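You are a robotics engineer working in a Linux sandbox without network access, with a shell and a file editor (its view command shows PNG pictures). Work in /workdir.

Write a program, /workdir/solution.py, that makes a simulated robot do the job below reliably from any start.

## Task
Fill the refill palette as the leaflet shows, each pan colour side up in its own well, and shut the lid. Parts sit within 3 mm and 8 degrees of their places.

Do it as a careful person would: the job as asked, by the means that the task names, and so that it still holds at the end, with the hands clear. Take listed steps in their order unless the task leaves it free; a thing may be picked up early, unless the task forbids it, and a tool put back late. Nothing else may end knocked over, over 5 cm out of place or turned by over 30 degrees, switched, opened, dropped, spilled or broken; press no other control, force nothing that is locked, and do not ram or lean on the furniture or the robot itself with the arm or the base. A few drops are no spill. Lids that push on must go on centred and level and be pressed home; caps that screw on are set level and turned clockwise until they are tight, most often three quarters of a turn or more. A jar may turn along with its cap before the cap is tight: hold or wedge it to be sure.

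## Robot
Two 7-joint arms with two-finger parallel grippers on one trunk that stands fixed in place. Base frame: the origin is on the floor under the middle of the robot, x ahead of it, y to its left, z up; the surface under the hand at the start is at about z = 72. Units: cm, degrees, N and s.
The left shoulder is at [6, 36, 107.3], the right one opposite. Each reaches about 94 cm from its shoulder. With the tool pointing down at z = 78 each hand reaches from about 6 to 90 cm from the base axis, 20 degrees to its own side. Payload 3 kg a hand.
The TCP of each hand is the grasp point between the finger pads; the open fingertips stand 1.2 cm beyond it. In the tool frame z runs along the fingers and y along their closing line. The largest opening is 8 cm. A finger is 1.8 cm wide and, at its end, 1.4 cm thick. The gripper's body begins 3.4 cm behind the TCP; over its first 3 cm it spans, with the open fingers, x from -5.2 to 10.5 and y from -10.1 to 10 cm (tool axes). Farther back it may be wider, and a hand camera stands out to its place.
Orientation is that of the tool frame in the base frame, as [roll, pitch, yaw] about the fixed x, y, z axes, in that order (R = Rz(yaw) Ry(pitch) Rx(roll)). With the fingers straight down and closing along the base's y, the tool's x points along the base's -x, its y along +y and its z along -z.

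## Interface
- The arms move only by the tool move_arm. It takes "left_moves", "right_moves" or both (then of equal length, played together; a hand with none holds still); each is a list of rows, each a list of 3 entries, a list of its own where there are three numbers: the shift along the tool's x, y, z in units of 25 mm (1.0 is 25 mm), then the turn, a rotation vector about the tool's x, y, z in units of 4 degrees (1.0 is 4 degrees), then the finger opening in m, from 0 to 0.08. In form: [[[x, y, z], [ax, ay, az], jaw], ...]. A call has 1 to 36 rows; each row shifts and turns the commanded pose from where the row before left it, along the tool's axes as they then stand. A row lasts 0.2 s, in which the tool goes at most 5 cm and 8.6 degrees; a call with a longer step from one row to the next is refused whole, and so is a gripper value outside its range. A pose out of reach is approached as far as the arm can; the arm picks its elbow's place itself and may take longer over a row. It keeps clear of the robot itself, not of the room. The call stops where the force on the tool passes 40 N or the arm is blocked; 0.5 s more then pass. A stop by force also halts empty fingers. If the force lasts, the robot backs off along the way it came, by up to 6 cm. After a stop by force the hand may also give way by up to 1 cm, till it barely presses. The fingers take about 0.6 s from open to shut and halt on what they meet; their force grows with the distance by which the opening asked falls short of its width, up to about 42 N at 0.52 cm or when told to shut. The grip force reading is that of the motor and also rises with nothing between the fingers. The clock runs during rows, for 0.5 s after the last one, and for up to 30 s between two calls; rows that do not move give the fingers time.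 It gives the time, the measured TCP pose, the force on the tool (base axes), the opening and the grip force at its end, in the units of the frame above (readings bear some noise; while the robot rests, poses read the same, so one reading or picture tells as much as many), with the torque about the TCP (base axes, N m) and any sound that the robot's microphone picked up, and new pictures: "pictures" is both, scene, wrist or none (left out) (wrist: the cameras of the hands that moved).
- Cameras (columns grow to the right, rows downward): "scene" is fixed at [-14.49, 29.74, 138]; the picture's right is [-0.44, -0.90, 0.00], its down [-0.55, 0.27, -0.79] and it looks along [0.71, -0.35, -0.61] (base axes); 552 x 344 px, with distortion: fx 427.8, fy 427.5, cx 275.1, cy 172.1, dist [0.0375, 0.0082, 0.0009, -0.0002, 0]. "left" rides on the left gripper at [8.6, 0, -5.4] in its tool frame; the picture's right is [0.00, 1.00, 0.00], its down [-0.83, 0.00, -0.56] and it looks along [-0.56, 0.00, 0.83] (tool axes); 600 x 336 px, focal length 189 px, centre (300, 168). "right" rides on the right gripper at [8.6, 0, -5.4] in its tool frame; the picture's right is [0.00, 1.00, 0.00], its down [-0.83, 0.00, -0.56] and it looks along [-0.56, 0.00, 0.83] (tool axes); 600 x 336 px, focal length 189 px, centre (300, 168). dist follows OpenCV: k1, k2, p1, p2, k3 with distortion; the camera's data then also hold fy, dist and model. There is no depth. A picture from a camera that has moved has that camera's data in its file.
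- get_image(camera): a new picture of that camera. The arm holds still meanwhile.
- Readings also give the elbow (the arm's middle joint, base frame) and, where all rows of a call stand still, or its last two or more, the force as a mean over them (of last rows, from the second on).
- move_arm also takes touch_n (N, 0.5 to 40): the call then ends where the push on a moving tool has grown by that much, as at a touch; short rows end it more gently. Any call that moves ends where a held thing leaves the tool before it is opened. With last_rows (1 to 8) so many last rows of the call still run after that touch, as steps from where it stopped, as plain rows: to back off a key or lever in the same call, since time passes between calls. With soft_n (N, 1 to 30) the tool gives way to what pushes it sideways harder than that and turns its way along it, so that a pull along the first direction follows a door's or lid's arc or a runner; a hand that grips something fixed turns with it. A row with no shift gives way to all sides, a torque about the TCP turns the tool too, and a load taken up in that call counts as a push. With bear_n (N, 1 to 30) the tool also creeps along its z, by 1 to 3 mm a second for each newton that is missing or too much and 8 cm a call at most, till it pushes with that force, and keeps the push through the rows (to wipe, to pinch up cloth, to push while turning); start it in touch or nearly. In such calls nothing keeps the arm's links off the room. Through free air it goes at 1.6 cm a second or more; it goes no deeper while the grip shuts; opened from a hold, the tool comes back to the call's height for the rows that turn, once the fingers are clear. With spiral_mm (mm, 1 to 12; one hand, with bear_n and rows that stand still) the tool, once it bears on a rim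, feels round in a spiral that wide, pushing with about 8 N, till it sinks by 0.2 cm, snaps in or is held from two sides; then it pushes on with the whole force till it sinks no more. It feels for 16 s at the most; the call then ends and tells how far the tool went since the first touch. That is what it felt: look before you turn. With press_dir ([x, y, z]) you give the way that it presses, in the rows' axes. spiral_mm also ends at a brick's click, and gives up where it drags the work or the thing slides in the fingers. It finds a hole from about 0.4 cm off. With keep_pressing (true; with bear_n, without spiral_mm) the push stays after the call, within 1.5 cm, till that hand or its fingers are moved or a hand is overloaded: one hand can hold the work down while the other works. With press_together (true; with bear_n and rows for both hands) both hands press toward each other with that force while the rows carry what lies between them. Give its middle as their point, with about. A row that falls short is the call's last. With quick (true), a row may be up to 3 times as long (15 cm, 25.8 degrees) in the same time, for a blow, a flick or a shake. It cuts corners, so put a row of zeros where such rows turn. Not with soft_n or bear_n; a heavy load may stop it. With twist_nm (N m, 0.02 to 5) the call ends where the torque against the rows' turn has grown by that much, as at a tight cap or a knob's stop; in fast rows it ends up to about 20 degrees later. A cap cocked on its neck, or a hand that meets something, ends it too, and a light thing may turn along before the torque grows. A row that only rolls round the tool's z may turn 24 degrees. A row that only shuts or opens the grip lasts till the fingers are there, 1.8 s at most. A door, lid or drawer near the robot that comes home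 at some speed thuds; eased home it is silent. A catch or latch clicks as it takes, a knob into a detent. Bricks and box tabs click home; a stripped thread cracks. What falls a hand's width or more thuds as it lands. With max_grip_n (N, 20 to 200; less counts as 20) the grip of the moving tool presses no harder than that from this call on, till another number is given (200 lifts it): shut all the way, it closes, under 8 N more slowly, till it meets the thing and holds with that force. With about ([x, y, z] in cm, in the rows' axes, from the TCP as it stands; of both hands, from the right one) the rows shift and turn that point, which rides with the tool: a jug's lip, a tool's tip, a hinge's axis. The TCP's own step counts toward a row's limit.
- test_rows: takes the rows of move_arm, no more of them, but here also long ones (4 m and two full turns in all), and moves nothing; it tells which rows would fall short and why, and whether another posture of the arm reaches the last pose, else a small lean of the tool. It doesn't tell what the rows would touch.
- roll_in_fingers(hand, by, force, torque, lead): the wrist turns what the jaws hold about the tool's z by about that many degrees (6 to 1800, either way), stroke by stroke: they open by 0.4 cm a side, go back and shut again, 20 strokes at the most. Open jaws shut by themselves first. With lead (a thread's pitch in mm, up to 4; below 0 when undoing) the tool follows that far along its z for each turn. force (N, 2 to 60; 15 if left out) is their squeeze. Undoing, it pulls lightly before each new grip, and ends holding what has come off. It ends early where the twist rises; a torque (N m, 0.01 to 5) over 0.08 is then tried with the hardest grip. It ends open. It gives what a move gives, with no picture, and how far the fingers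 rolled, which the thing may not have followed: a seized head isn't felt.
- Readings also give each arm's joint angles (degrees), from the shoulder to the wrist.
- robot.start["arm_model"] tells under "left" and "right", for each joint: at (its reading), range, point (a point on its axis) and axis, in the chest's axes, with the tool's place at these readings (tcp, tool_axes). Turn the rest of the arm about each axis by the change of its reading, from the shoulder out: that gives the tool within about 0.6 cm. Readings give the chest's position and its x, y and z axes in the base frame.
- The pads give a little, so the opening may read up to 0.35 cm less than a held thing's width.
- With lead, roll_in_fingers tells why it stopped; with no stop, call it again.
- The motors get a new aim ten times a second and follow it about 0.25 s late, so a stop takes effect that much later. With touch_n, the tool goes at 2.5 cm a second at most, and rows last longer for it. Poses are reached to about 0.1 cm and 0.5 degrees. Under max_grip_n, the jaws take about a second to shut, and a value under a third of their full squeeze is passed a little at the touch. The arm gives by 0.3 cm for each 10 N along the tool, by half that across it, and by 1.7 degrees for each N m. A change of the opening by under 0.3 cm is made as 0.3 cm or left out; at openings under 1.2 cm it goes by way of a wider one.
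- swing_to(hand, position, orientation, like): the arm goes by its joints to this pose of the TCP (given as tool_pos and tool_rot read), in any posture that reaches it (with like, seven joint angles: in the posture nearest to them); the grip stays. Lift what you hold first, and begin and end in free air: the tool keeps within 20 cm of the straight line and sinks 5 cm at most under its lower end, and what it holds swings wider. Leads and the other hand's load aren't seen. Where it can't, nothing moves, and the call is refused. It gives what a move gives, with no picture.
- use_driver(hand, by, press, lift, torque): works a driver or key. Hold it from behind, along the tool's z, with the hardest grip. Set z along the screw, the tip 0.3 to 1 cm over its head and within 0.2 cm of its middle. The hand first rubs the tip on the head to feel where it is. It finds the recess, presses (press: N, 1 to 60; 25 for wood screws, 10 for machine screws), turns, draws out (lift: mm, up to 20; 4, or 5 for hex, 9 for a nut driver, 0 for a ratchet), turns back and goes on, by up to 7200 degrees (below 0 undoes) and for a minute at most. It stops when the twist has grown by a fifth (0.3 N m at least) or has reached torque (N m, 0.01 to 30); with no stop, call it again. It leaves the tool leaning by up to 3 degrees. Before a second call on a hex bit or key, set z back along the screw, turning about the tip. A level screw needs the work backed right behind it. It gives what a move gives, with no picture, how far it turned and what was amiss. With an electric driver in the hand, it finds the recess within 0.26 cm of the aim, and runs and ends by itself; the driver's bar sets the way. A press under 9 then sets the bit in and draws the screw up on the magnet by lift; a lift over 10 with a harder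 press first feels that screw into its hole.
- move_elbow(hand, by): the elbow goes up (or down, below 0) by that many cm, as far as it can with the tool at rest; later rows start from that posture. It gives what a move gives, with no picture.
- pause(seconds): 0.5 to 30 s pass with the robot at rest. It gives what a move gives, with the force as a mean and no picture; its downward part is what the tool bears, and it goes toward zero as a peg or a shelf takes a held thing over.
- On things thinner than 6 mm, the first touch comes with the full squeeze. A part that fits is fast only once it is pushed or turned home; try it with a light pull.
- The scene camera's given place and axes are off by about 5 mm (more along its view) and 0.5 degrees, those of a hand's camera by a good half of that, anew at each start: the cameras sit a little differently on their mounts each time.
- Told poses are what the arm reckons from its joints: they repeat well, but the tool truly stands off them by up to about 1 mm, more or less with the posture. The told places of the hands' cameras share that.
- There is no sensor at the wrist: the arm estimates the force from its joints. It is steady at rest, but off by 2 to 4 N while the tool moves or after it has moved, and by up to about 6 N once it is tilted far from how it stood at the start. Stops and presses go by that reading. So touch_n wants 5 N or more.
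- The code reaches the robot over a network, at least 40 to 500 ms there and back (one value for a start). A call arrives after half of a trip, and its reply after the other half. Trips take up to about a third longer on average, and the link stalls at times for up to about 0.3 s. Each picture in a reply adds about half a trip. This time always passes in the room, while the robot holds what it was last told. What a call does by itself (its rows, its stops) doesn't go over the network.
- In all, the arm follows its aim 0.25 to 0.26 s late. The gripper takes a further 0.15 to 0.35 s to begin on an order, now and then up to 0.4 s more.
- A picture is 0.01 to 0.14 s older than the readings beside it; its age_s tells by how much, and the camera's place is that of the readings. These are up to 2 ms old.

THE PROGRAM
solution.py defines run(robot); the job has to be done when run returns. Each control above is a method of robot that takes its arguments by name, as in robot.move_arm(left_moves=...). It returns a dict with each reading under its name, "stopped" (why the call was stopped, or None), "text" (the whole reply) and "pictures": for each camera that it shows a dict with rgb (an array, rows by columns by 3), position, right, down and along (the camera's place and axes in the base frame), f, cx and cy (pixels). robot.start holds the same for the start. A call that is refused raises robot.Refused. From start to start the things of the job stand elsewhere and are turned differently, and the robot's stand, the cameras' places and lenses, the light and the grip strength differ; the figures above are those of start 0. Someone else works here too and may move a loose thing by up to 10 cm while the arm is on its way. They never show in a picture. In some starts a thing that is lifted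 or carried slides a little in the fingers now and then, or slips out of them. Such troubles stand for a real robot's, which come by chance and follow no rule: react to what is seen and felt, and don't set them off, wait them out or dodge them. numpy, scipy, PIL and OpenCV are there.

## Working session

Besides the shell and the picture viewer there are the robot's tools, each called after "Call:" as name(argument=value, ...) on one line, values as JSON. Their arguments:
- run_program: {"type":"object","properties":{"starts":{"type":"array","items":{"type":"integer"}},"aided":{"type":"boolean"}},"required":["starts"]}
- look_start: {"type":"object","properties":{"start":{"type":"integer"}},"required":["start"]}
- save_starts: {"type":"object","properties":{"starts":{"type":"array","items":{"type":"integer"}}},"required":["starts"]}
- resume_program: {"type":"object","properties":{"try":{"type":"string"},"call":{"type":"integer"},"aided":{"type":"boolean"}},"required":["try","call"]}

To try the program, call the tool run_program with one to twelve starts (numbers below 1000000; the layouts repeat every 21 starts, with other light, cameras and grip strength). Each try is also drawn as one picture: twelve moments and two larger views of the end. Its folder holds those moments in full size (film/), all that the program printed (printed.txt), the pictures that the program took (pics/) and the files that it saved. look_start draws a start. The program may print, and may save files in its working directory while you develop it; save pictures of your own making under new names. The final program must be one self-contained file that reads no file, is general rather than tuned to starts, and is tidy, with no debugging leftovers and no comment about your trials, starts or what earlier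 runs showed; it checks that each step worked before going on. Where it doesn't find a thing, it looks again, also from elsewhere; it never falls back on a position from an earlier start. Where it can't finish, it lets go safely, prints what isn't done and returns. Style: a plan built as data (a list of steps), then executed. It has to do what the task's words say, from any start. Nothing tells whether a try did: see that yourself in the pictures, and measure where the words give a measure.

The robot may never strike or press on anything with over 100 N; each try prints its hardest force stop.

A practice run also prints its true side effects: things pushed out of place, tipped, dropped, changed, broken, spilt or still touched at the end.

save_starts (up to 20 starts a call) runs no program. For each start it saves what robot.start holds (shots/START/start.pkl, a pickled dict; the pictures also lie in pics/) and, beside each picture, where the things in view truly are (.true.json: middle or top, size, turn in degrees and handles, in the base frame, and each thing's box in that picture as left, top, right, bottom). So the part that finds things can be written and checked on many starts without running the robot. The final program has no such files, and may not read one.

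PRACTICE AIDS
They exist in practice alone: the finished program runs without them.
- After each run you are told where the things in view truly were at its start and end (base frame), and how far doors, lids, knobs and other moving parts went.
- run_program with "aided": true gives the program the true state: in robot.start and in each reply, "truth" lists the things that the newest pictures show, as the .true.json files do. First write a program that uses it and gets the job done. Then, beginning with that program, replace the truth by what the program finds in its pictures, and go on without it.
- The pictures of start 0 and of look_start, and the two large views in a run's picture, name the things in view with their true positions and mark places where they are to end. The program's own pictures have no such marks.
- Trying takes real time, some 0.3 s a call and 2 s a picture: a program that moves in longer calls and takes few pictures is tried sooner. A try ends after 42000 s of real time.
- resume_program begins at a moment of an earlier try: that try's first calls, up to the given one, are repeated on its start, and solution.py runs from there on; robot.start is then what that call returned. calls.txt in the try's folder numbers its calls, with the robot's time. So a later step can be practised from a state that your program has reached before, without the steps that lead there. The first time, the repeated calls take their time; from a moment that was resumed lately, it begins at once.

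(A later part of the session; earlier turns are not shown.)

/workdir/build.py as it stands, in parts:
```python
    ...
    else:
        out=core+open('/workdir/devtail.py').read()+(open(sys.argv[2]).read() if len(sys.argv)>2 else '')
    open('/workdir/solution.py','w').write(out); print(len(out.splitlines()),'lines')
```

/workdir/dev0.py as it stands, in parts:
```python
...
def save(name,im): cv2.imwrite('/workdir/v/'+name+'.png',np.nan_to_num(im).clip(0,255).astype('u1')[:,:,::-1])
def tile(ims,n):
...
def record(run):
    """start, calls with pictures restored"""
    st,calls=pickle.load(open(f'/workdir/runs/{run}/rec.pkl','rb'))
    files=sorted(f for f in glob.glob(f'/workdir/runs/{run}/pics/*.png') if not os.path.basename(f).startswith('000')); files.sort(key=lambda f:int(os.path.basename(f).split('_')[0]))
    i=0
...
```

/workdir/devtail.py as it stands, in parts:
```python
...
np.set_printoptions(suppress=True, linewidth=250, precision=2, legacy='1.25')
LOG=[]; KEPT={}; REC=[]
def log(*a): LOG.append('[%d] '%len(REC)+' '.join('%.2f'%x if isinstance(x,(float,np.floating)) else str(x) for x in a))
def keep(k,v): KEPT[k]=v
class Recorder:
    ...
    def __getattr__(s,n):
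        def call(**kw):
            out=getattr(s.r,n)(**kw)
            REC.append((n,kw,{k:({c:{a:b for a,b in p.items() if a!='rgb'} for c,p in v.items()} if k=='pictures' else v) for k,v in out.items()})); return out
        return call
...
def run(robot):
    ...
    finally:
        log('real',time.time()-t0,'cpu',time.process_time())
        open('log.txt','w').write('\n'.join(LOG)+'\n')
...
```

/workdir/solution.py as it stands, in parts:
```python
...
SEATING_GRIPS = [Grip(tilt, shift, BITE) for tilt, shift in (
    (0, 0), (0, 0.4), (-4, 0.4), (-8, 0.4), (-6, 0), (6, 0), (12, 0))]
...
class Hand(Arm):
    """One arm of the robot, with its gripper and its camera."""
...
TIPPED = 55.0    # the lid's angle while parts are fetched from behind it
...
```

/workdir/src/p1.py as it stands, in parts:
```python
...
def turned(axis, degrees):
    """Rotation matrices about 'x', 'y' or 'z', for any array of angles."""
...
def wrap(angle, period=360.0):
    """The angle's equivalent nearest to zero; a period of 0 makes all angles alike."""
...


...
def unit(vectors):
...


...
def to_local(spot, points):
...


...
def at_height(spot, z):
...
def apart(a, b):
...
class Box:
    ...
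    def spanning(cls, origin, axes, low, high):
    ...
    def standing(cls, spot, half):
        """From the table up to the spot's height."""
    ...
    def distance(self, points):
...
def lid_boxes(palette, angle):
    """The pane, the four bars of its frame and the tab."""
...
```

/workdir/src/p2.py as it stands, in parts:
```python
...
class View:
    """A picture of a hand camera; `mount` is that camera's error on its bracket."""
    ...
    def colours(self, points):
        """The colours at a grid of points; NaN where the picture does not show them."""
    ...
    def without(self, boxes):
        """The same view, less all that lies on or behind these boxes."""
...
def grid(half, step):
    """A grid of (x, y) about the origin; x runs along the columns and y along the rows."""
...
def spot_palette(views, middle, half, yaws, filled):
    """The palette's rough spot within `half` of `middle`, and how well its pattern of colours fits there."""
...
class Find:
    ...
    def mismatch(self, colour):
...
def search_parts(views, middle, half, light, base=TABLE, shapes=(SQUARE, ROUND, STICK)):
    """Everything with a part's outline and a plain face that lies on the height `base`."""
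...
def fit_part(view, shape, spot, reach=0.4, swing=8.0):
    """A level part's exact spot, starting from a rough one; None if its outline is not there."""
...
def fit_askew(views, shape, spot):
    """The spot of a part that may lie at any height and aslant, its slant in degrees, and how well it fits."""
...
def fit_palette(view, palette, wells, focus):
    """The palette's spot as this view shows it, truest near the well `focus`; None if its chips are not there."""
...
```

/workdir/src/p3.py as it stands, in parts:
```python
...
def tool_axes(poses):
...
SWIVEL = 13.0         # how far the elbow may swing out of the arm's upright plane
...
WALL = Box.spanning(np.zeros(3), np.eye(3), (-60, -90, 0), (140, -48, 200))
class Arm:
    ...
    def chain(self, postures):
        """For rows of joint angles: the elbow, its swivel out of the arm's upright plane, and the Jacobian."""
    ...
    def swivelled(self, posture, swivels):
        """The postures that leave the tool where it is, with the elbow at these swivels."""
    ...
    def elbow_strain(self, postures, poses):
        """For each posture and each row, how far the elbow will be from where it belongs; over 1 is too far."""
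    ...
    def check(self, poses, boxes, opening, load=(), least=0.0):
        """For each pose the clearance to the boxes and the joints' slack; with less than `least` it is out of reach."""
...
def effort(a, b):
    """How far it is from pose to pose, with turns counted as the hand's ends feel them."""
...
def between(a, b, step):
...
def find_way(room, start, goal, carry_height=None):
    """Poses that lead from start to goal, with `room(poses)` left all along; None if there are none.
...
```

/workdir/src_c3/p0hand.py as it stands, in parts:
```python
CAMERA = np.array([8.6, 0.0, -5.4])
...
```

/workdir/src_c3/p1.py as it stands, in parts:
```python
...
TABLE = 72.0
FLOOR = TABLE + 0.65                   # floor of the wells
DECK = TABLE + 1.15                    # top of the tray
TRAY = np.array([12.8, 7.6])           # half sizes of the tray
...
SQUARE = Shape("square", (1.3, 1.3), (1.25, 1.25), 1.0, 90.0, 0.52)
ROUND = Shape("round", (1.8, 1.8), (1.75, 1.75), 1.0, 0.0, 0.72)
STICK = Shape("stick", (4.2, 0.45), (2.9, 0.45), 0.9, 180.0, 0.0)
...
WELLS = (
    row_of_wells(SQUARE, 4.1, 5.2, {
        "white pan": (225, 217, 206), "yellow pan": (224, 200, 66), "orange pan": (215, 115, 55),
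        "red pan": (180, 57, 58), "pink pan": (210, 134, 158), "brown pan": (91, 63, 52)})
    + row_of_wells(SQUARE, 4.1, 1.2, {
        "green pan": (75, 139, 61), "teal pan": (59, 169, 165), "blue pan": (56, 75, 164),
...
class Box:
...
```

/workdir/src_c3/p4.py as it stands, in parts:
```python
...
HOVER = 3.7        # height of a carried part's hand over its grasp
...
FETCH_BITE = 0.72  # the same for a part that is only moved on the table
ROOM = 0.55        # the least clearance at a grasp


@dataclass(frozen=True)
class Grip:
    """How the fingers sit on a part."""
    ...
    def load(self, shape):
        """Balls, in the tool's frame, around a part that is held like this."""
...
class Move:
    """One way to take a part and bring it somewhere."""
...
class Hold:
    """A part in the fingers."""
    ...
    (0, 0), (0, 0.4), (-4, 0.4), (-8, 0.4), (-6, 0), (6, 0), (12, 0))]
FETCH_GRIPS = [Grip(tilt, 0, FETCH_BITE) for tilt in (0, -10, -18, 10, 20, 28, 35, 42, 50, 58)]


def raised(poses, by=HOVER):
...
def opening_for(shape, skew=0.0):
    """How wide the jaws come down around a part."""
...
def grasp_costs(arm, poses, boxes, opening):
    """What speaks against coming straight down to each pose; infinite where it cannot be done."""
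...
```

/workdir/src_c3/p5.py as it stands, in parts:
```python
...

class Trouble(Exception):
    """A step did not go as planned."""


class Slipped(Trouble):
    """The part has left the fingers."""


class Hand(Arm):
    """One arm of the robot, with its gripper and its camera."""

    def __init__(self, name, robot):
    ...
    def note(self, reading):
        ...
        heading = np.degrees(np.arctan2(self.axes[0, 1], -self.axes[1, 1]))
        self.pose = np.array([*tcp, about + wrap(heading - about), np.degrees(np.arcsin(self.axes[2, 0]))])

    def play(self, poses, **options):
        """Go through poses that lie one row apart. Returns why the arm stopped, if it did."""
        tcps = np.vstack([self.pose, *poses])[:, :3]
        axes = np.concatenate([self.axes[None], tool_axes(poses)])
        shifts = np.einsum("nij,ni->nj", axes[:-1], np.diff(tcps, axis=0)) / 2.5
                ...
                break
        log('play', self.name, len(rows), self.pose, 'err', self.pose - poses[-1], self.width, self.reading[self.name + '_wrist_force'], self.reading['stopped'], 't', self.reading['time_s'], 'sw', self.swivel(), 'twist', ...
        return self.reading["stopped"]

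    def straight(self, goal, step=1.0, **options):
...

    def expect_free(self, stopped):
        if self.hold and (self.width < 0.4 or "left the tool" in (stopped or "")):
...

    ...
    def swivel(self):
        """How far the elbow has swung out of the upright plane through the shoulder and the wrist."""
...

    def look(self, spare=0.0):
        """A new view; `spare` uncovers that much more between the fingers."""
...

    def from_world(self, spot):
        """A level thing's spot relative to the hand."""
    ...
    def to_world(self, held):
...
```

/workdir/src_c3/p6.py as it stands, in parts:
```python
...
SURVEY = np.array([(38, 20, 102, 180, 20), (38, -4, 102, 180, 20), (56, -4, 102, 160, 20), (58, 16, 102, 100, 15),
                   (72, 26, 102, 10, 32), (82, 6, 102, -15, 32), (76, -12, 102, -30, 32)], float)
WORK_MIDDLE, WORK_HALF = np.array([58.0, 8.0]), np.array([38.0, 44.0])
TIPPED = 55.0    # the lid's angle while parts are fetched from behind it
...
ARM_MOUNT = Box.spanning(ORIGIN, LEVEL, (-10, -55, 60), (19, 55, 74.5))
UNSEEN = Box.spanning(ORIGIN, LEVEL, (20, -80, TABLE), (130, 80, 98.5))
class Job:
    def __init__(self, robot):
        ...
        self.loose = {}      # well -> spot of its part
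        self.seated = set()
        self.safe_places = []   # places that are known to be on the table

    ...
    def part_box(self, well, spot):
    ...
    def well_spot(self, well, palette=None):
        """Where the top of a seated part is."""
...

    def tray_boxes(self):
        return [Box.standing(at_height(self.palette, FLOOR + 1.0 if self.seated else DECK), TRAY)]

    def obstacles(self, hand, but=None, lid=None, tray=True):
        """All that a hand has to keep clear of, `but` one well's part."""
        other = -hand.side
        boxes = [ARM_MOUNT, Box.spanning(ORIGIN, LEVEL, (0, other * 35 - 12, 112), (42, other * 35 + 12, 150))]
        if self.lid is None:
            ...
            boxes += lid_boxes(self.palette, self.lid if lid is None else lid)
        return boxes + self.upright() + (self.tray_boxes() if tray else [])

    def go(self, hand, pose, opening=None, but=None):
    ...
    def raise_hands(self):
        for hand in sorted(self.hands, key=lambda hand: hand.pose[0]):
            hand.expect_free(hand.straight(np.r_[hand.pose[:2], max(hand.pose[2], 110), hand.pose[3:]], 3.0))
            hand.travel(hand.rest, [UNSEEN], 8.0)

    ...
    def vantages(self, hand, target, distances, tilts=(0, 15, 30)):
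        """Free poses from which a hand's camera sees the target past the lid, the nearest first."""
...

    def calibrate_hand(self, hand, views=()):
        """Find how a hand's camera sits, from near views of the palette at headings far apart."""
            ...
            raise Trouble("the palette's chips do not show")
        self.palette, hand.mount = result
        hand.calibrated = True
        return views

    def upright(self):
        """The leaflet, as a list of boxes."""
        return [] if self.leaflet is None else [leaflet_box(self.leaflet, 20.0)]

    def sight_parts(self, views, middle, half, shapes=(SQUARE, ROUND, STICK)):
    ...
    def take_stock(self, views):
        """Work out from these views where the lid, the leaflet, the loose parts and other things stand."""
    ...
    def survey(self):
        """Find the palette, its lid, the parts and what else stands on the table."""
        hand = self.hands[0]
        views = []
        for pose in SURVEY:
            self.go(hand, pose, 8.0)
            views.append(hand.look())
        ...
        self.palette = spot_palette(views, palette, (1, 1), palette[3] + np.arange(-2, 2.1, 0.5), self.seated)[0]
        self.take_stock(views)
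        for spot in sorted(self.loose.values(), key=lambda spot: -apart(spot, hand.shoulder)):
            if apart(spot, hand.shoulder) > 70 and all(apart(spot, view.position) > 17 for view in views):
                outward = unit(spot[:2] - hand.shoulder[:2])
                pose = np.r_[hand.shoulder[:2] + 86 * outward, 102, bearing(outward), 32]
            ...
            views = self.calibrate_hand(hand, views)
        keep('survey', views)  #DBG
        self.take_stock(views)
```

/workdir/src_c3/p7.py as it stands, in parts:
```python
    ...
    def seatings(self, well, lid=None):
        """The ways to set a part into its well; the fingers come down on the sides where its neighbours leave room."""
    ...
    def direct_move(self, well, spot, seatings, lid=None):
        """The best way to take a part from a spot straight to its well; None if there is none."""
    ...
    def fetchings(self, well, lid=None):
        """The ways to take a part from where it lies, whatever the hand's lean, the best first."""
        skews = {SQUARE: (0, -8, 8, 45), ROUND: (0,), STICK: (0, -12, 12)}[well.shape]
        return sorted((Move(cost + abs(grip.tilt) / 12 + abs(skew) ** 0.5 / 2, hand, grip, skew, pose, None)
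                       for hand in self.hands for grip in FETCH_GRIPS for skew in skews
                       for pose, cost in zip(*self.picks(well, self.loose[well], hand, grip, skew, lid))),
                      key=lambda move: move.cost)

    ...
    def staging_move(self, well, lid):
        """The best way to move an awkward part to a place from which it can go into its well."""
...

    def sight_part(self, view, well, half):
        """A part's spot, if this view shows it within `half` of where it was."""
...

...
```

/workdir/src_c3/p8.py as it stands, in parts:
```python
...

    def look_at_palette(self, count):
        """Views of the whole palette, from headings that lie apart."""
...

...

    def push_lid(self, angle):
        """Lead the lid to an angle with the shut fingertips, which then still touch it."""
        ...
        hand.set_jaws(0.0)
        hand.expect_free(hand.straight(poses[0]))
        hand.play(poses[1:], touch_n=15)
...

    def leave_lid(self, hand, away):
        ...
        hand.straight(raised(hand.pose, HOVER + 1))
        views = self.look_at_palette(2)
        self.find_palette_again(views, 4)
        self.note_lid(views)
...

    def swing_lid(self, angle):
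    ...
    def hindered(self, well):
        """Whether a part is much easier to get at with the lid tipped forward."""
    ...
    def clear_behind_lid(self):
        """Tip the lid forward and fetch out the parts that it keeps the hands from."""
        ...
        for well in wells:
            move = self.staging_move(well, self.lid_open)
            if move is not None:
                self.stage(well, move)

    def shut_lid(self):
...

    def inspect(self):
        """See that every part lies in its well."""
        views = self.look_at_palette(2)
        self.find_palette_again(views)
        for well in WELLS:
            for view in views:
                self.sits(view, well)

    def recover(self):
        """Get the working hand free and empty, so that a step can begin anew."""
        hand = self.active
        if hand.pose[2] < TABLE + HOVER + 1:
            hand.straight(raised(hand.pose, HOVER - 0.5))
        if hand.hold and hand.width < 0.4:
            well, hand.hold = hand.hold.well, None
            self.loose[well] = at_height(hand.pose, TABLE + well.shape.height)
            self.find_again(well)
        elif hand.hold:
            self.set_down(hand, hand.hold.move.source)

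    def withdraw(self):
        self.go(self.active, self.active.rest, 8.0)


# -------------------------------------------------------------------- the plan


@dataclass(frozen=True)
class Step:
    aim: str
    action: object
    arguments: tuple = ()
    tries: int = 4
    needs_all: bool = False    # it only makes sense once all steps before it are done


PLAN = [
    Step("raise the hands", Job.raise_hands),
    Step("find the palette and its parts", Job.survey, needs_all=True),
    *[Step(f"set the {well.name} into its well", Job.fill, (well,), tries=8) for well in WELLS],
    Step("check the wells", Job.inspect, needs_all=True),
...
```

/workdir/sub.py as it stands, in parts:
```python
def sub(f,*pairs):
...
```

View /workdir/v/a.png

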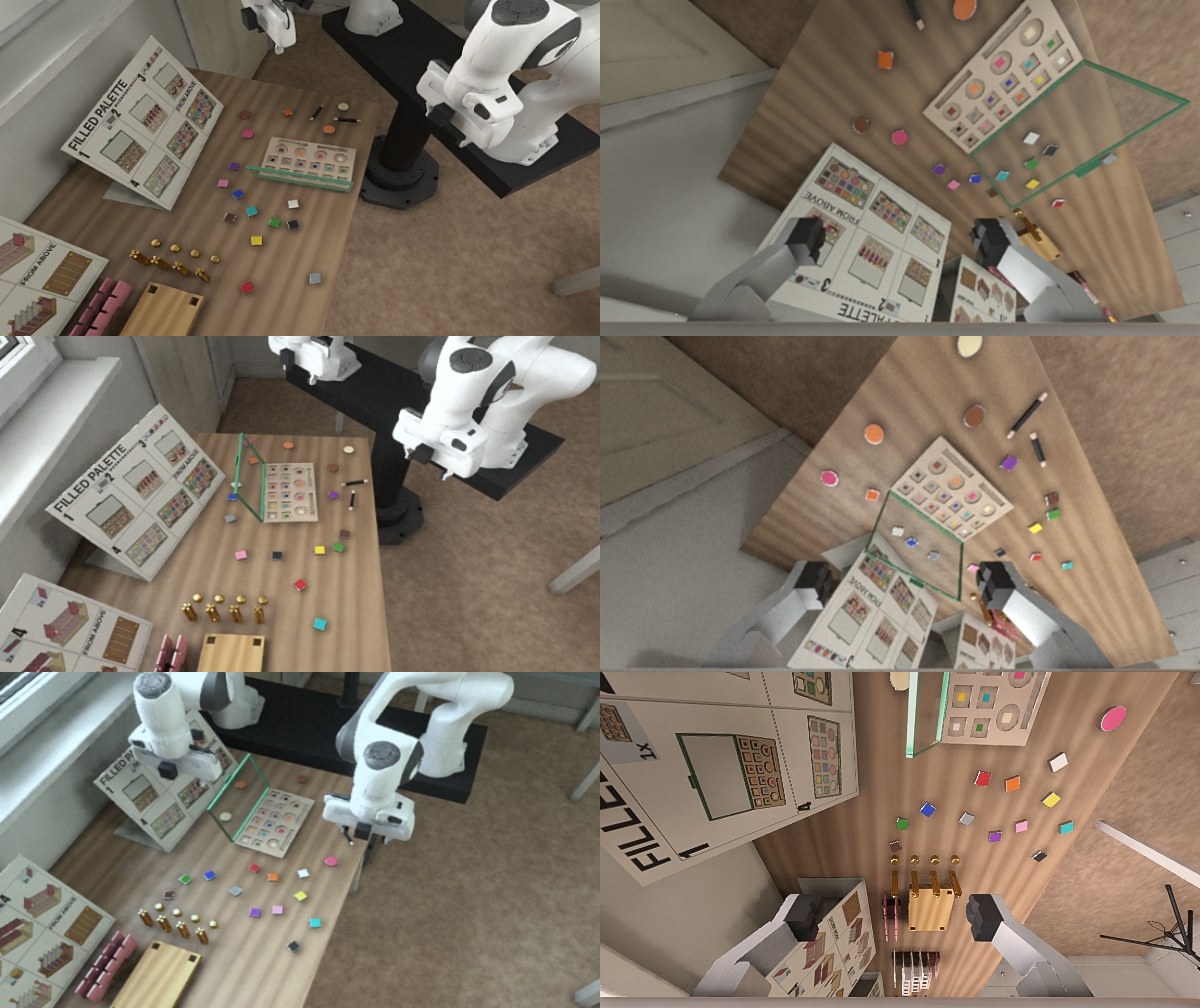

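```bash
cd /workdir && python - <<'E'
from dev0 import *
ims=[]
for k in (7,14,16,0,1,12):
    s=pickle.load(open(f'/workdir/shots/{k}/start.pkl','rb'))
    vs=[View(s['pictures'][c],8.0,np.zeros(6)) for c in ('right','left')]+[View(s['pictures']['scene'],80.0,np.zeros(6))]; vs[2].shown[:]=1
    f=grid((60,65),0.3)+(65,-5); P=np.dstack([f,np.full(f.shape[:2],72.)])
    im=np.nan_to_num(vs[2].colours(P))[::-1].copy()
    px=lambda x,y:(int((x-5)/0.3),int((60-y)/0.3))
    for p in SURVEY: cv2.circle(im,px(*p[:2]),4,(255,0,0),-1); c=p[:3]+tool_axes(p)@CAMERA; cv2.line(im,px(*p[:2]),px(*c[:2]),(255,0,0))
    cv2.rectangle(im,px(23,-25),px(39,-45),(0,255,0)); cv2.line(im,px(5,-48),px(125,-48),(0,0,255)); cv2.putText(im,str(k),(3,14),0,0.6,(255,255,0)); ims.append(im)
save('a',tile(ims,3))
E
```

```text
(no output)
```

View /workdir/v/a.png

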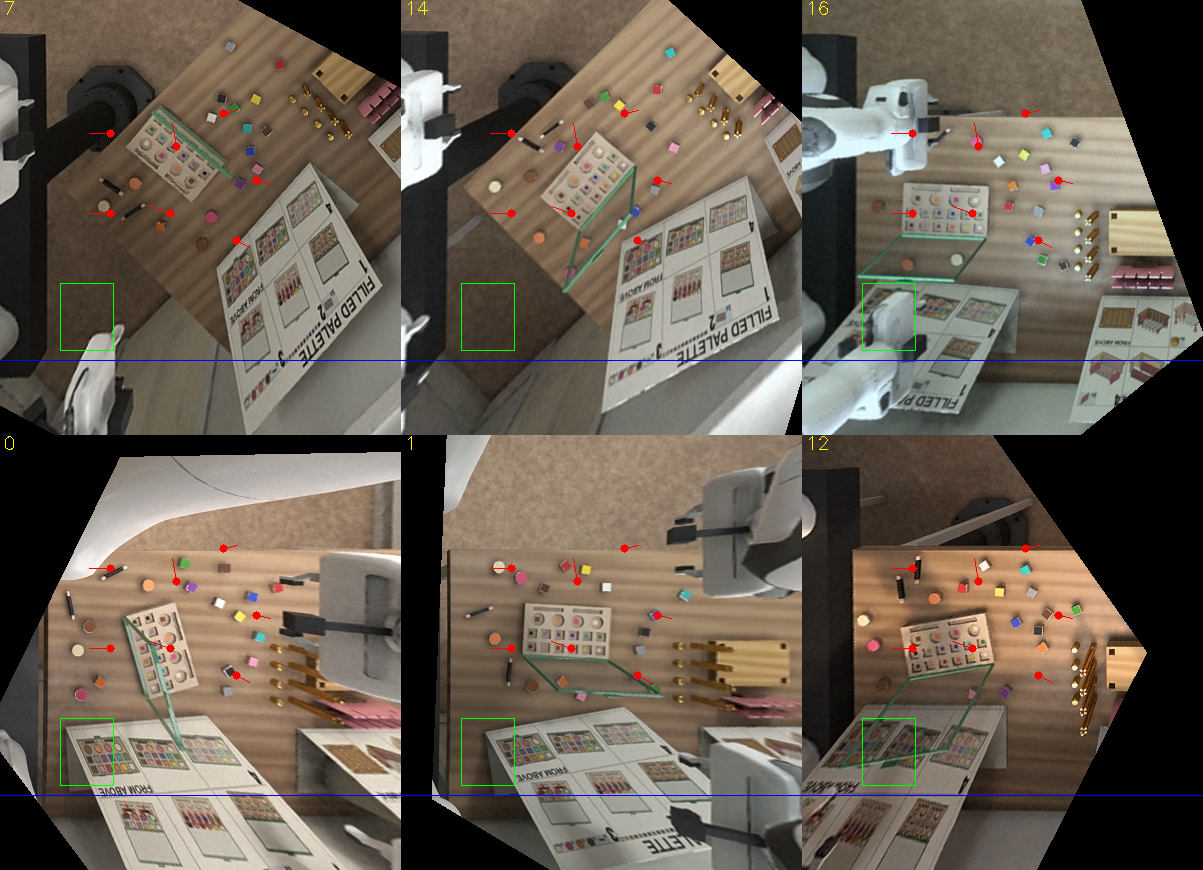

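```bash
cd /workdir && python - <<'E'
from sub import sub
p=open('src/p5.py').read()
a=p.index('    def expect_free'); b=p.index('    def look(self')
p=p[:a]+'''    def lead(self, goal, step=1.0, **options):
        """Go straight to a pose where nothing should be in the way."""
        self.expect_free(self.straight(goal, step, **options))

    def expect_free(self, stopped):
        if stopped:
            raise Trouble(f"the {self.name} hand was stopped: {stopped}")

    def settle(self, goal, tolerance):
        """Take out what friction in the joints has left over."""
        for _ in range(3):
            if effort(self.pose, goal) < tolerance:
                break
            self.lead(goal, touch_n=GUARD)

    def travel(self, goal, boxes, opening=None):
        """Go to a pose around the boxes, slowly where they are near."""
        widest = self.width if opening is None else max(self.width, opening)
        load = self.hold.move.grip.load(self.hold.well.shape) if self.hold else ()
        least = min(self.check([self.pose, goal], [], widest)[1].min() - 2, 0)

        def room(poses):
            return self.check(poses, boxes, widest, load, least)[0]

        way = find_way(room, self.pose, goal, min(self.pose[2], goal[2]) if self.hold else None)
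        if way is None:
            self.mishaps.append(goal)
            raise Trouble(f"the {self.name} hand finds no way")
        log('way', np.array(way).round(1).tolist())  #DBG
        poses = []
        for a, b in zip([self.pose] + way, way):
            fine = between(a, b, 0.2)
            pace = np.clip(1.5 * ndimage.minimum_filter1d(room(fine), 41), 1.0, 3.0 if self.hold else 4.2)
            rows = np.maximum(effort(a, b) / pace, np.abs(b - a)[3:].sum() / 7.5)
            clock = np.r_[0, np.cumsum(rows[1:] / (len(fine) - 1))] if len(fine) > 1 else np.zeros(1)
            shares = np.interp(np.linspace(0, clock[-1], int(clock[-1]) + 2), clock, np.linspace(0, 1, len(fine)))
            poses += [a + share * (b - a) for share in shares[1:]] + [b]
        if opening is not None:
            self.jaw = opening
        while poses:
            count = self.mind_elbow(poses)
            self.expect_free(self.play(np.array(poses[:count])))
            poses = poses[count:]
        self.settle(goal, 0.5)
        if effort(self.pose, goal) > 1.0:
            self.mishaps.append(goal)
            raise Trouble(f"the {self.name} hand fell short")

    def mind_elbow(self, poses):
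        """Set the elbow so that it stays where it belongs along these rows. Returns for how many it will."""
        now = np.array(self.reading[f"{self.name}_joint angles"], float)
        postures, poses = now[None], np.vstack([self.pose, poses])
        strains = self.elbow_strain(postures, poses)
        if strains.max() > 1:
            postures = np.vstack([now, self.swivelled(now, np.linspace(-0.9, 0.9, 7) * SWIVEL)])
            strains = self.elbow_strain(postures, poses)
        lasting = np.cumprod(strains <= 1, axis=1).sum(1)
        best = np.argmax(lasting - np.minimum(strains.max(1), 3) / 4)
        if best:
            log('elbow', self.chain(postures)[1].round(1), lasting, strains.max(1), best, postures[best] - now)  #DBG
            before = self.pose  #DBG
            self.note(self.robot.swing_to(hand=self.name, position=self.reading[f"{self.name}_tool_pos"],
                                          orientation=self.reading[f"{self.name}_tool_rot"],
                                          like=postures[best].tolist()))
            log('swung', self.pose - before, self.reading[self.name + '_joint angles'] - postures[best], self.reading['stopped'], self.reading['time_s'])  #DBG
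            self.expect_free(self.reading["stopped"])
            self.lead(poses[0]) if effort(self.pose, poses[0]) > 0.6 else None  #DBG
        return max(lasting[best], 4)

    def set_jaws(self, opening):
        """Open or shut the fingers and wait for them; 0 grips gently."""
        self.jaw = opening
        for _ in range(3):
            before = self.width
            self.note(self.robot.move_arm(**{f"{self.name}_moves": [[[0, 0, 0], [0, 0, 0], opening / 100]] * 4},
                                          max_grip_n=20))
            log('jaws', opening, self.width, self.reading[self.name + '_grasp_force'], self.reading['stopped'], self.pose)  #DBG
            gripping = opening == 0 and self.reading[f"{self.name}_grasp_force"] > 14
            if gripping or abs(self.width - opening) < 0.15 or abs(self.width - before) < 0.03:
                break

'''+p[b:]
open('src/p5.py','w').write(p)
sub('p5',
('''class Slipped(Trouble):
    """The part has left the fingers."""
''','''class Slipped(Trouble):
    """A well's part has left the fingers near a place."""

    def __init__(self, well, place):
        super().__init__("the part slipped out")
        self.well, self.place = well, place
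'''),
('''class Trouble(Exception):''','''GUARD = 8.0    # the push, in N, at which a hand stops where it may meet something


class Trouble(Exception):'''),
('''np.degrees(np.arcsin(self.axes[2, 0]))])
''','''np.degrees(np.arcsin(self.axes[2, 0]))])
        if self.hold and (self.width < 0.4 or "left the tool" in (reading["stopped"] or "")):
            well, self.hold = self.hold.well, None
            log('SLIP', well.name, self.pose, reading['stopped'], reading['time_s'])  #DBG
            raise Slipped(well, at_height(self.pose, DECK))
'''),
("'sw', self.swivel(), 'twist'","'sw', self.chain(np.array([self.reading[self.name + '_joint angles']]))[1][0], 'ey', self.reading[self.name + '_elbow'][1], 'twist'"))
sub('p4',
('''FETCH_GRIPS = [Grip(tilt, 0, FETCH_BITE) for tilt in (0, -10, -18, 10, 20, 28, 35, 42, 50, 58)]
''','''FETCH_GRIPS = [Grip(tilt, 0, FETCH_BITE) for tilt in (0, -10, -18, 10, 20, 28, 35, 42, 50, 58)]
STRAY_GRIPS = [Grip(tilt, 0, bite) for tilt in (0, -8, 10, 20, 35) for bite in (0.8, 0.6, 0.45, 0.3)]
'''))

sub('p6',
('''        self.seated = set()
''','''        self.lost = {}       # well -> where its part was before it was lost from sight
        self.seated = set()
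        self.surveys = 0
'''),
('''    def tray_boxes(self):
        return [Box.standing(at_height(self.palette, FLOOR + 1.0 if self.seated else DECK), TRAY)]
''','''    def astray(self, well):
        """Whether a loose part rests on something other than the bare table."""
        return well in self.loose and self.loose[well][2] > TABLE + well.shape.height + 0.01

    def tray_boxes(self, exact=False):
        """The tray as one block or, for fingers that have to come down on it, piece by piece."""
        if exact:
            return [Box.standing(at_height(self.palette, DECK - 0.25), TRAY)] + [
                self.part_box(well, self.well_spot(well) - (0, 0, 0.15, 0)) for well in self.seated]
        return [Box.standing(at_height(self.palette, FLOOR + 1.0 if self.seated else DECK), TRAY)]
'''),
('boxes = [ARM_MOUNT, Box','boxes = [WALL, ARM_MOUNT, Box'),
('(self.tray_boxes() if tray else [])','(self.tray_boxes(self.astray(but)) if tray else [])'),
('''            hand.expect_free(hand.straight(np.r_[hand.pose[:2], max(hand.pose[2], 110), hand.pose[3:]], 3.0))
            hand.travel(hand.rest, [UNSEEN], 8.0)''','''            hand.lead(np.r_[hand.pose[:2], max(hand.pose[2], 110), hand.pose[3:]], 3.0)
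            hand.travel(hand.rest, [WALL, UNSEEN], 8.0)'''),
('''    def calibrate_hand(self''','''    def look_around(self, target, count):
        """Views of a target from headings that lie apart, taken with the working hand if it can."""
        options = [(hand, self.vantages(hand, target, (17, 21, 26), (0, 15, 30)))
                   for hand in sorted(self.hands, key=lambda hand: hand is not self.active)]
        hand, poses = max(options, key=lambda option: min(len(np.unique(option[1][:, 3] % 360)), 10))
        views, headings = [], []
        while len(poses) and len(views) < count:
            alike = sum(np.maximum(80 - np.abs(wrap(poses[:, 3] - heading)), 0) for heading in headings)
            pose = poses[np.argmin(effort(hand.pose, poses) / 2 + poses[:, 2] + poses[:, 4] / 2 + alike / 2)]
            self.go(hand, pose, 8.0)
            views.append(hand.look())
            headings.append(pose[3])
            poses = poses[np.abs(wrap(poses[:, 3] - pose[3])) > 20]
        if not views:
            raise Trouble("no hand gets a view of it")
        return views

    def calibrate_hand(self'''),
('''        self.palette, hand.mount = result
        hand.calibrated = True
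        return views
''','''        self.palette, hand.mount = result
        hand.calibrated = True
        return views

    def calibrate_right_hand(self):
        self.find_palette_again(self.look_around(self.palette, 1))
        self.calibrate_hand(self.hands[1])
'''),
('''        hand = self.hands[0]
        views = []
        for pose in SURVEY:
''','''        hand, views = self.hands[0], []
        self.surveys += 1
        for pose in SURVEY + SURVEY_SHIFTS[(self.surveys - 1) % len(SURVEY_SHIFTS)]:
'''),
('''WORK_MIDDLE, WORK_HALF =''','''SURVEY_SHIFTS = np.array([(0, 0, 0, 0, 0), (-4, 5, 0, 25, 0), (-3, -3, 1, -20, 0)])   # to look from elsewhere
WORK_MIDDLE, WORK_HALF ='''),
('''        self.take_stock(views)

    # ---------------------------------------------------------- choosing moves
''' if False else '''        keep('survey', views)  #DBG
        self.take_stock(views)
''','''        keep('survey', views)  #DBG
        self.take_stock(views)

    def find_palette_again(self, views, reach=12):
        turns = np.arange(-3 * reach, 3 * reach + 1, 2)
        palette, fit = spot_palette(views, self.palette, (reach, reach), self.palette[3] + turns, self.seated)
        log('palette again', palette, palette - self.palette, fit)  #DBG
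        if fit < 0.5:
            raise Trouble("the palette is not to be seen")
        if apart(palette, self.palette) > 0.4 or abs(palette[3] - self.palette[3]) > 2:
            self.palette = palette

    def locate(self, views, well, middle, half):
        """The spot and the slant of a part that may lie on anything within `half` of `middle`, or None."""
        shape = well.shape
        views = [view.without(self.upright() + lid_boxes(self.palette, self.lid)[1:]) for view in views]
        finds = [find for base in (TABLE, FLOOR, DECK, FLOOR + 1.0)
                 for find in search_parts(views, middle, (half, half), self.light, base, (shape,))
                 if base == TABLE or self.tray_boxes()[0].distance(find.spot[:3]) < 2.0]
        others = {**self.loose, **{other: self.well_spot(other) for other in self.seated}}
        finds = [find for find in finds if find.mismatch(well.colour) < 0.45 and not any(
            apart(find.spot, spot) < 1.5 and find.mismatch(other.colour) <= find.mismatch(well.colour)
            for other, spot in others.items())]
        best, most = None, 0.25
        for find in sorted(finds, key=lambda find: find.mismatch(well.colour) - find.score)[:6]:
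            spot, slant, fit = fit_askew(views, shape, find.spot)
            log('candidate', find.spot, find.score, find.mismatch(well.colour), spot, slant, fit)  #DBG
            if fit - find.mismatch(well.colour) > most:
                best, most = (spot, slant), fit - find.mismatch(well.colour)
        return best

    def note_part(self, well, spot, slant):
        """Take note of a part as seated, as level on the table, or as astray."""
        top, level = self.well_spot(well), TABLE + well.shape.height
        if apart(spot, top) < 0.5 and spot[2] < top[2] + 0.25 and slant < 7:
            self.seated.add(well)
        elif spot[2] < level + 0.3 and slant < 8:
            self.loose[well] = at_height(spot, level)
        else:
            self.loose[well] = at_height(spot, max(spot[2], level + 0.1))

    def lose(self, well, place):
        self.loose.pop(well, None)
        self.seated.discard(well)
        self.lost[well] = place

    def find_again(self, well):
        """Look for a lost part: about the place where it was, then all over the table, then on the tray."""
        place = self.lost[well]
        found = self.locate(self.look_around(place, 3), well, place, 13)
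        del self.lost[well]
        if found is None:
            self.survey()
            if well in self.loose:
                return
            found = self.locate(self.look_around(self.palette, 4), well, self.palette, 17)
        log('FOUND', well.name, found)  #DBG
        if found is None:
            raise Trouble(f"the {well.name} is not to be seen")
        self.note_part(well, *found)
'''))

p=open('src/p7.py').read()
a=p.index('    def sight_part(self')
p=p[:a]+'''    def sight_part(self, hand, well, move):
        """Look at a part from its hover. Returns the pose at which to grip it."""
        expected = self.loose[well]
        spot = fit_part(hand.look(), well.shape, expected, 0.7, 10.0)
        if spot is None:
            self.lose(well, expected)
            hand.mishaps.append(move.source) if False else None  #DBG
            raise Trouble("it was not where it had been")
        self.loose[well] = spot
        pose = move.grip.poses(spot, move.source[3] + wrap(spot[3] - expected[3], well.shape.period))
        if np.isinf(grasp_costs(hand, pose[None], self.obstacles(hand, well), opening_for(well.shape, move.skew))):
            raise Trouble("it lay otherwise than it had seemed")
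        return pose

    def take(self, well, move):
        """Grip a part and lift it."""
        hand, shape, astray = move.hand, well.shape, self.astray(well)
        opening = opening_for(shape, move.skew)
        self.go(hand, raised(move.source), opening)
        pose = move.source if astray else self.sight_part(hand, well, move)
        spot = self.loose[well]
        hand.lead(raised(pose, 1.0))
        hand.settle(raised(pose, 1.0), 0.12)
        met = hand.straight(pose, 0.3, touch_n=GUARD)
        if met:
            hand.straight(raised(hand.pose, 0.15))
        if hand.pose[2] < pose[2] + move.grip.bite - 0.2:
            hand.set_jaws(0.0)
        width = 2 * shape.half[1] * (1.38 if move.skew == 45 else 1)
        if abs(hand.width - width + 0.05) > 0.3:
            hand.mishaps.append(pose)
            hand.set_jaws(opening)
            self.lose(well, spot)
            raise Trouble("the fingers did not get it squarely")
        log('held', hand.from_world(spot), hand.pose - pose, met)  #DBG
        hand.hold = Hold(well, move, hand.from_world(spot) * [1, 0, 1, 0] - [0, 0, 0, 45 * (move.skew == 45)])
        hand.lead(raised(pose))

    def sight_held(self, hand):
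        """Measure how far along the fingers a part has come to sit. Returns the view, less that part."""
        view, shape = hand.look(1.2), hand.hold.well.shape
        seen = fit_part(view, shape, hand.to_world(hand.hold.spot), 0.7, 0.0)
        if seen is not None:
            slide = hand.from_world(seen) - hand.hold.spot
            log('held now', hand.from_world(seen), slide)  #DBG
            hand.hold.spot[:3] += slide[:3] * (0.5 if abs(slide[0]) < 0.15 else 1.0)
        part = hand.to_world(hand.hold.spot)
        return view.without([Box.spanning(part[:3], turned("z", part[3]),
                                          (*-np.array(shape.half), -shape.height), (*shape.half, 0))])

    def let_go(self, hand, opening):
        hand.hold = None
        hand.set_jaws(opening)
        hand.straight(raised(hand.pose))

    def set_down(self, hand, pose):
        """Put the held part on the table."""
        well, skew = hand.hold.well, hand.hold.move.skew
        self.go(hand, raised(pose), but=well)
        if not hand.straight(raised(pose, 1.0), touch_n=GUARD):
            hand.straight(raised(pose, -0.3), 0.25, touch_n=6)
        spot = hand.to_world(hand.hold.spot)
        self.let_go(hand, opening_for(well.shape, skew))
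        self.loose[well] = at_height(spot, TABLE + well.shape.height)
        if spot[2] > self.loose[well][2] + 0.4:
            self.lose(well, spot)

    def stage(self, well, lid):
        """Move a part to a handier place on the table."""
        move = self.staging_move(well, lid)
        if move is None:
            raise Trouble(f"no hand can get at the {well.name}")
        log('STAGE', well.name, move.hand.name, move.grip, move.skew, move.source, move.target, move.cost)  #DBG
        self.take(well, move)
        self.set_down(move.hand, move.target)

    def sits(self, view, well):
        """Whether this view shows a part down in the well."""
        top = self.well_spot(well)
        seen = fit_part(view, well.shape, top)
        log('sits', well.name, seen is not None and (to_local(top, seen), seen[3] - top[3]))  #DBG
        return seen is not None and apart(seen, top) < 0.3

    def feel_into_well(self, hand, pose):
        """Lower the held part to a pose; where it lands on the well's rim, try again a little to each side."""
        for x, y in FEELING:
            aim = pose + np.r_[turned("z", pose[3]) @ (x, y, 0), 0, 0]
            hand.lead(raised(aim, 0.8), touch_n=GUARD)
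            hand.settle(raised(aim, 0.8), 0.08)
            hand.straight(raised(aim, -0.25), 0.2, touch_n=6)
            log('down', hand.pose - aim, (x, y))  #DBG
            if hand.pose[2] < aim[2] + 0.2:
                return
            hand.straight(raised(hand.pose, 0.4))
        raise Trouble("it does not go into its well")

    def seat(self, well, move):
        """Take a part to its well and set it in."""
        log('SEAT', well.name, move.hand.name, move.grip, move.source, move.target, move.cost)  #DBG
        hand, shape = move.hand, well.shape
        self.take(well, move)
        self.go(hand, raised(move.target), but=well)
        view = self.sight_held(hand)
        palette = fit_palette(view, self.palette, [w for w in WELLS if w not in self.seated], well)
        if palette is None:
            self.find_palette_again([view])
            raise Trouble("the palette is not where it was")
        self.palette = at_height(palette, FLOOR)
        top, held = self.well_spot(well, palette), hand.hold.spot
        pose = np.r_[0, 0, 0, hand.pose[3] + wrap(top[3] - hand.to_world(held)[3], shape.period), hand.pose[4]]
        pose[:3] = top[:3] - tool_axes(pose) @ held[:3]
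        self.feel_into_well(hand, pose)
        self.let_go(hand, 2 * shape.half[1] + 0.3 + 0.5 * (shape is STICK))
        del self.loose[well]
        self.seated.add(well)
        if not self.sits(hand.look(), well):
            self.lose(well, top)

    def fill(self, well):
        """Bring one part into its well, by way of other places if need be."""
        for _ in range(8):
            if well not in {*self.loose, *self.lost, *self.seated}:
                self.lose(well, self.palette)
            strays = [other for other in self.loose if self.astray(other) and other not in self.given_up]
            if self.lost:
                self.find_again(next(iter(self.lost)))
            elif strays:
                self.stage(strays[0], self.lid_open)
            elif well in self.seated:
                return
            elif self.lid < self.lid_open - 2:
                self.swing_lid(self.lid_open)
            elif move := self.direct_move(well, self.loose[well], self.seatings(well)):
                self.seat(well, move)
            elif self.hindered(well):
                self.clear_behind_lid()
            else:
                self.stage(well, self.lid)
        raise Trouble("it does not get nearer to its well")
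'''
open('src/p7.py','w').write(p)
sub('p7',
('''        skews = {SQUARE: (0, -8, 8, 45), ROUND: (0,), STICK: (0, -12, 12)}[well.shape]
        return sorted((Move(cost + abs(grip.tilt) / 12 + abs(skew) ** 0.5 / 2, hand, grip, skew, pose, None)
                       for hand in self.hands for grip in FETCH_GRIPS for skew in skews
''','''        grips, skews = FETCH_GRIPS, {SQUARE: (0, -8, 8, 45), ROUND: (0,), STICK: (0, -12, 12)}[well.shape]
        if self.astray(well):
            grips, skews = STRAY_GRIPS, skews[:3]
        return sorted((Move(cost + abs(grip.tilt) / 12 + abs(skew) ** 0.5 / 2 + 20 * abs(grip.bite - FETCH_BITE),
                            hand, grip, skew, pose, None)
                       for hand in self.hands for grip in grips for skew in skews
'''),
("            hand.mishaps.append(move.source) if False else None  #DBG\n",""),
("self.astray(other) and other not in self.given_up]","self.astray(other)]"))
sub('p4',('''ROOM = 0.55        # the least clearance at a grasp
''','''ROOM = 0.55        # the least clearance at a grasp
FEELING = [(0, 0), (0.13, 0), (-0.13, 0), (0, 0.13), (0, -0.13), (0.26, 0), (-0.26, 0),
           (0.13, 0.13), (-0.13, -0.13), (0.13, -0.13), (-0.13, 0.13), (0.4, 0), (-0.4, 0)]
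'''))

p=open('src/p8.py').read()
a=p.index('    def look_at_palette'); b=p.index('    def push_lid')
p=p[:a]+p[b:]
a=p.index('    def inspect')
p=p[:a]+'''    def inspect(self):
        """See that every part lies in its well, and fill again what does not."""
        views = self.look_around(self.palette, 3)
        self.find_palette_again(views)
        for well in WELLS:
            if well in self.seated and not any(self.sits(view, well) for view in views):
                self.lose(well, self.well_spot(well))
        for well in WELLS:
            self.fill(well)

    def recover(self):
        """Get the working hand free and empty, so that a step can begin anew."""
        hand = self.active
        if hand.pose[2] < TABLE + HOVER + 1:
            hand.straight(raised(hand.pose, HOVER - 0.5))
        if hand.hold:
            move = hand.hold.move
            self.set_down(hand, move.target if self.astray(hand.hold.well) else move.source)

    def withdraw(self):
        self.recover()
        self.go(self.active, self.active.rest, 8.0)


# -------------------------------------------------------------------- the plan


@dataclass(frozen=True)
class Step:
    aim: str
    action: object
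    arguments: tuple = ()
    tries: int = 4
    needs: str = ""    # the aim of the step without which this one makes no sense


RAISE, FIND, CHECK = "raise the hands", "find the palette and its parts", "see every part in its well"
PLAN = [
    Step(RAISE, Job.raise_hands),
    Step(FIND, Job.survey, needs=RAISE),
    Step("calibrate the right hand's camera", Job.calibrate_right_hand, tries=2, needs=FIND),
    *[Step(f"set the {well.name} into its well", Job.fill, (well,), tries=7, needs=FIND) for well in WELLS],
    Step(CHECK, Job.inspect, tries=5, needs=FIND),
    Step("shut the lid", Job.shut_lid, needs=CHECK),
    Step("take the hands away", Job.withdraw),
]


def attempt(job, step):
    """Work at a step until it holds. Returns None, or what kept it from being done."""
    reason = None
    for _ in range(step.tries):
        try:
            if reason or job.active.hold:
                job.recover()
            step.action(job, *step.arguments)
            return None
        except (Trouble, job.robot.Refused) as trouble:
            reason = str(trouble)
            log('TROUBLE', step.aim, reason)  #DBG
            if isinstance(trouble, Slipped):
                job.lose(trouble.well, trouble.place)
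    return reason


def run(robot):
    job = Job(robot)
    keep('job', job)  #DBG
    undone = {}
    for step in PLAN:
        reason = "an earlier step is not done" if step.needs in undone else attempt(job, step)
        if reason:
            undone[step.aim] = reason
    print("\\n".join(f"Not done: {aim} ({reason})." for aim, reason in undone.items())
          or "The palette is filled and its lid is shut.")
'''
open('src/p8.py','w').write(p)
sub('p8',('views = self.look_at_palette(2)\n        self.find_palette_again(views, 4)','views = self.look_around(self.palette, 2)\n        self.find_palette_again(views, 4)'),
('hand.expect_free(hand.straight(poses[0]))','hand.lead(poses[0])'),
('''            move = self.staging_move(well, self.lid_open)
            if move is not None:
                self.stage(well, move)
''','''            if well in self.loose and self.staging_move(well, self.lid_open):
                self.stage(well, self.lid_open)
'''))
E
python - <<'E'
from t7 import *
rng=np.random.default_rng(1)
for c,sh,sp,v,held in CASES:
    R=[fit_part(v,sh,sp+np.r_[rng.uniform(-.3,.3,2),0,0 if held else rng.uniform(-5,5)],0.7,0.0 if held else 10.0) for _ in range(5)]
    ok=[r for r in R if r is not None]
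    if len(ok)<5 or np.ptp(np.array(ok)[:,:2],axis=0).max()>0.06: print(c,sh.name,held,len(ok),np.ptp(np.array(ok),axis=0) if ok else '',LOG[-1][-40:])
# false positives on the bare table
n=0
for c,sh,sp,v,held in CASES:
    if held: continue
    for k in range(6):
        s=sp+np.r_[unit(rng.normal(size=2))*rng.uniform(1.5,4),0,0]; r=fit_part(v,sh,s,0.7,10.0)
        if r is not None: print('FP',c,sh.name,s,r,LOG[-1][-40:])
E
```

```text
70 square True 5 [0.08 0.11 0.   4.08] 36 0.06] 1.75 [0.58 0.42 0.58 1.  ] 0.02
206 square False 0  7  0.12] 1.71 [0.25 0.   0.33 1.  ] 0.01
399 square False 5 [0.06 0.03 0.   3.64]  -0.  ] 1.61 [0.67 1.   1.   0.33] -0.00
```

```bash
cd /workdir && python - <<'E'
p=open('devtail.py').read()
p=p.replace("""        def call(**kw):
            out=""","""        def call(**kw):
            if len(REC)>=CAP: raise RuntimeError('call cap')
            out=""").replace("LOG=[]; KEPT={}; REC=[]","LOG=[]; KEPT={}; REC=[]; CAP=900")
p=p.replace("""        log('real',""","""        last=next((c[2]['text'] for c in REC[::-1] if 'stops so far' in c[2].get('text','') or 'hardest' in c[2].get('text','')),'')
        print(len(REC),'calls; slips',sum(' SLIP ' in l for l in LOG),'troubles',sum(' TROUBLE ' in l for l in LOG),[l for l in last.splitlines() if 'hardest' in l])
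        log('real',""")
open('devtail.py','w').write(p)
E
cat > xdrop.py <<'E'

DROPS={}
_play=Hand.play
_dice=np.random.default_rng(5)
def play(s,poses,**o):
    job=KEPT['job']; poses=np.array(poses)
    if s.hold and DROPS.get(s.hold.well.name,0)>0 and s.hold.move.grip in SEATING_GRIPS and not o and np.linalg.norm(poses[-1,:2]-s.pose[:2])>6:
        d=job.tray_boxes()[0].distance(poses[:,:3]*[1,1,0]+[0,0,72.5]); near=np.nonzero(d<1.5)[0]
        if len(near) and len(poses)<=36:
            k=max(_dice.choice(near)-1,0); well=s.hold.well; DROPS[well.name]-=1; s.hold=None
            tcps=np.vstack([s.pose,*poses])[:,:3]; axes=np.concatenate([s.axes[None],tool_axes(poses)])
            shifts=np.einsum("nij,ni->nj",axes[:-1],np.diff(tcps,axis=0))/2.5
            turns=Rotation.from_matrix(axes[:-1].transpose(0,2,1)@axes[1:]).as_rotvec(degrees=True)/4
            rows=[[a,b,0.0 if i<k else (s.width+1)/100] for i,(a,b) in enumerate(zip(shifts.tolist(),turns.tolist()))][:k+4]
            s.jaw=s.width+1; s.note(s.robot.move_arm(**{f"{s.name}_moves":rows})); log('DROP',well.name,to_local(job.palette,s.pose))
            raise Slipped(well,at_height(s.pose,DECK))
    return _play(s,poses,**o)
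Hand.play=play
E
cat xdrop.py > x3.py; cat >> x3.py <<'E'
CAP=330
DROPS.update({'orange pan':1})
PLAN=PLAN[:6]+[Step('tip',Job.swing_lid,(TIPPED,),1),Step('open',lambda j:j.swing_lid(j.lid_open),(),1),Step('shut',Job.shut_lid,(),1),PLAN[-1]]
E
python build.py dev x3.py && python -m pyflakes solution.py 2>/dev/null | head
```

```text
1751 lines
```

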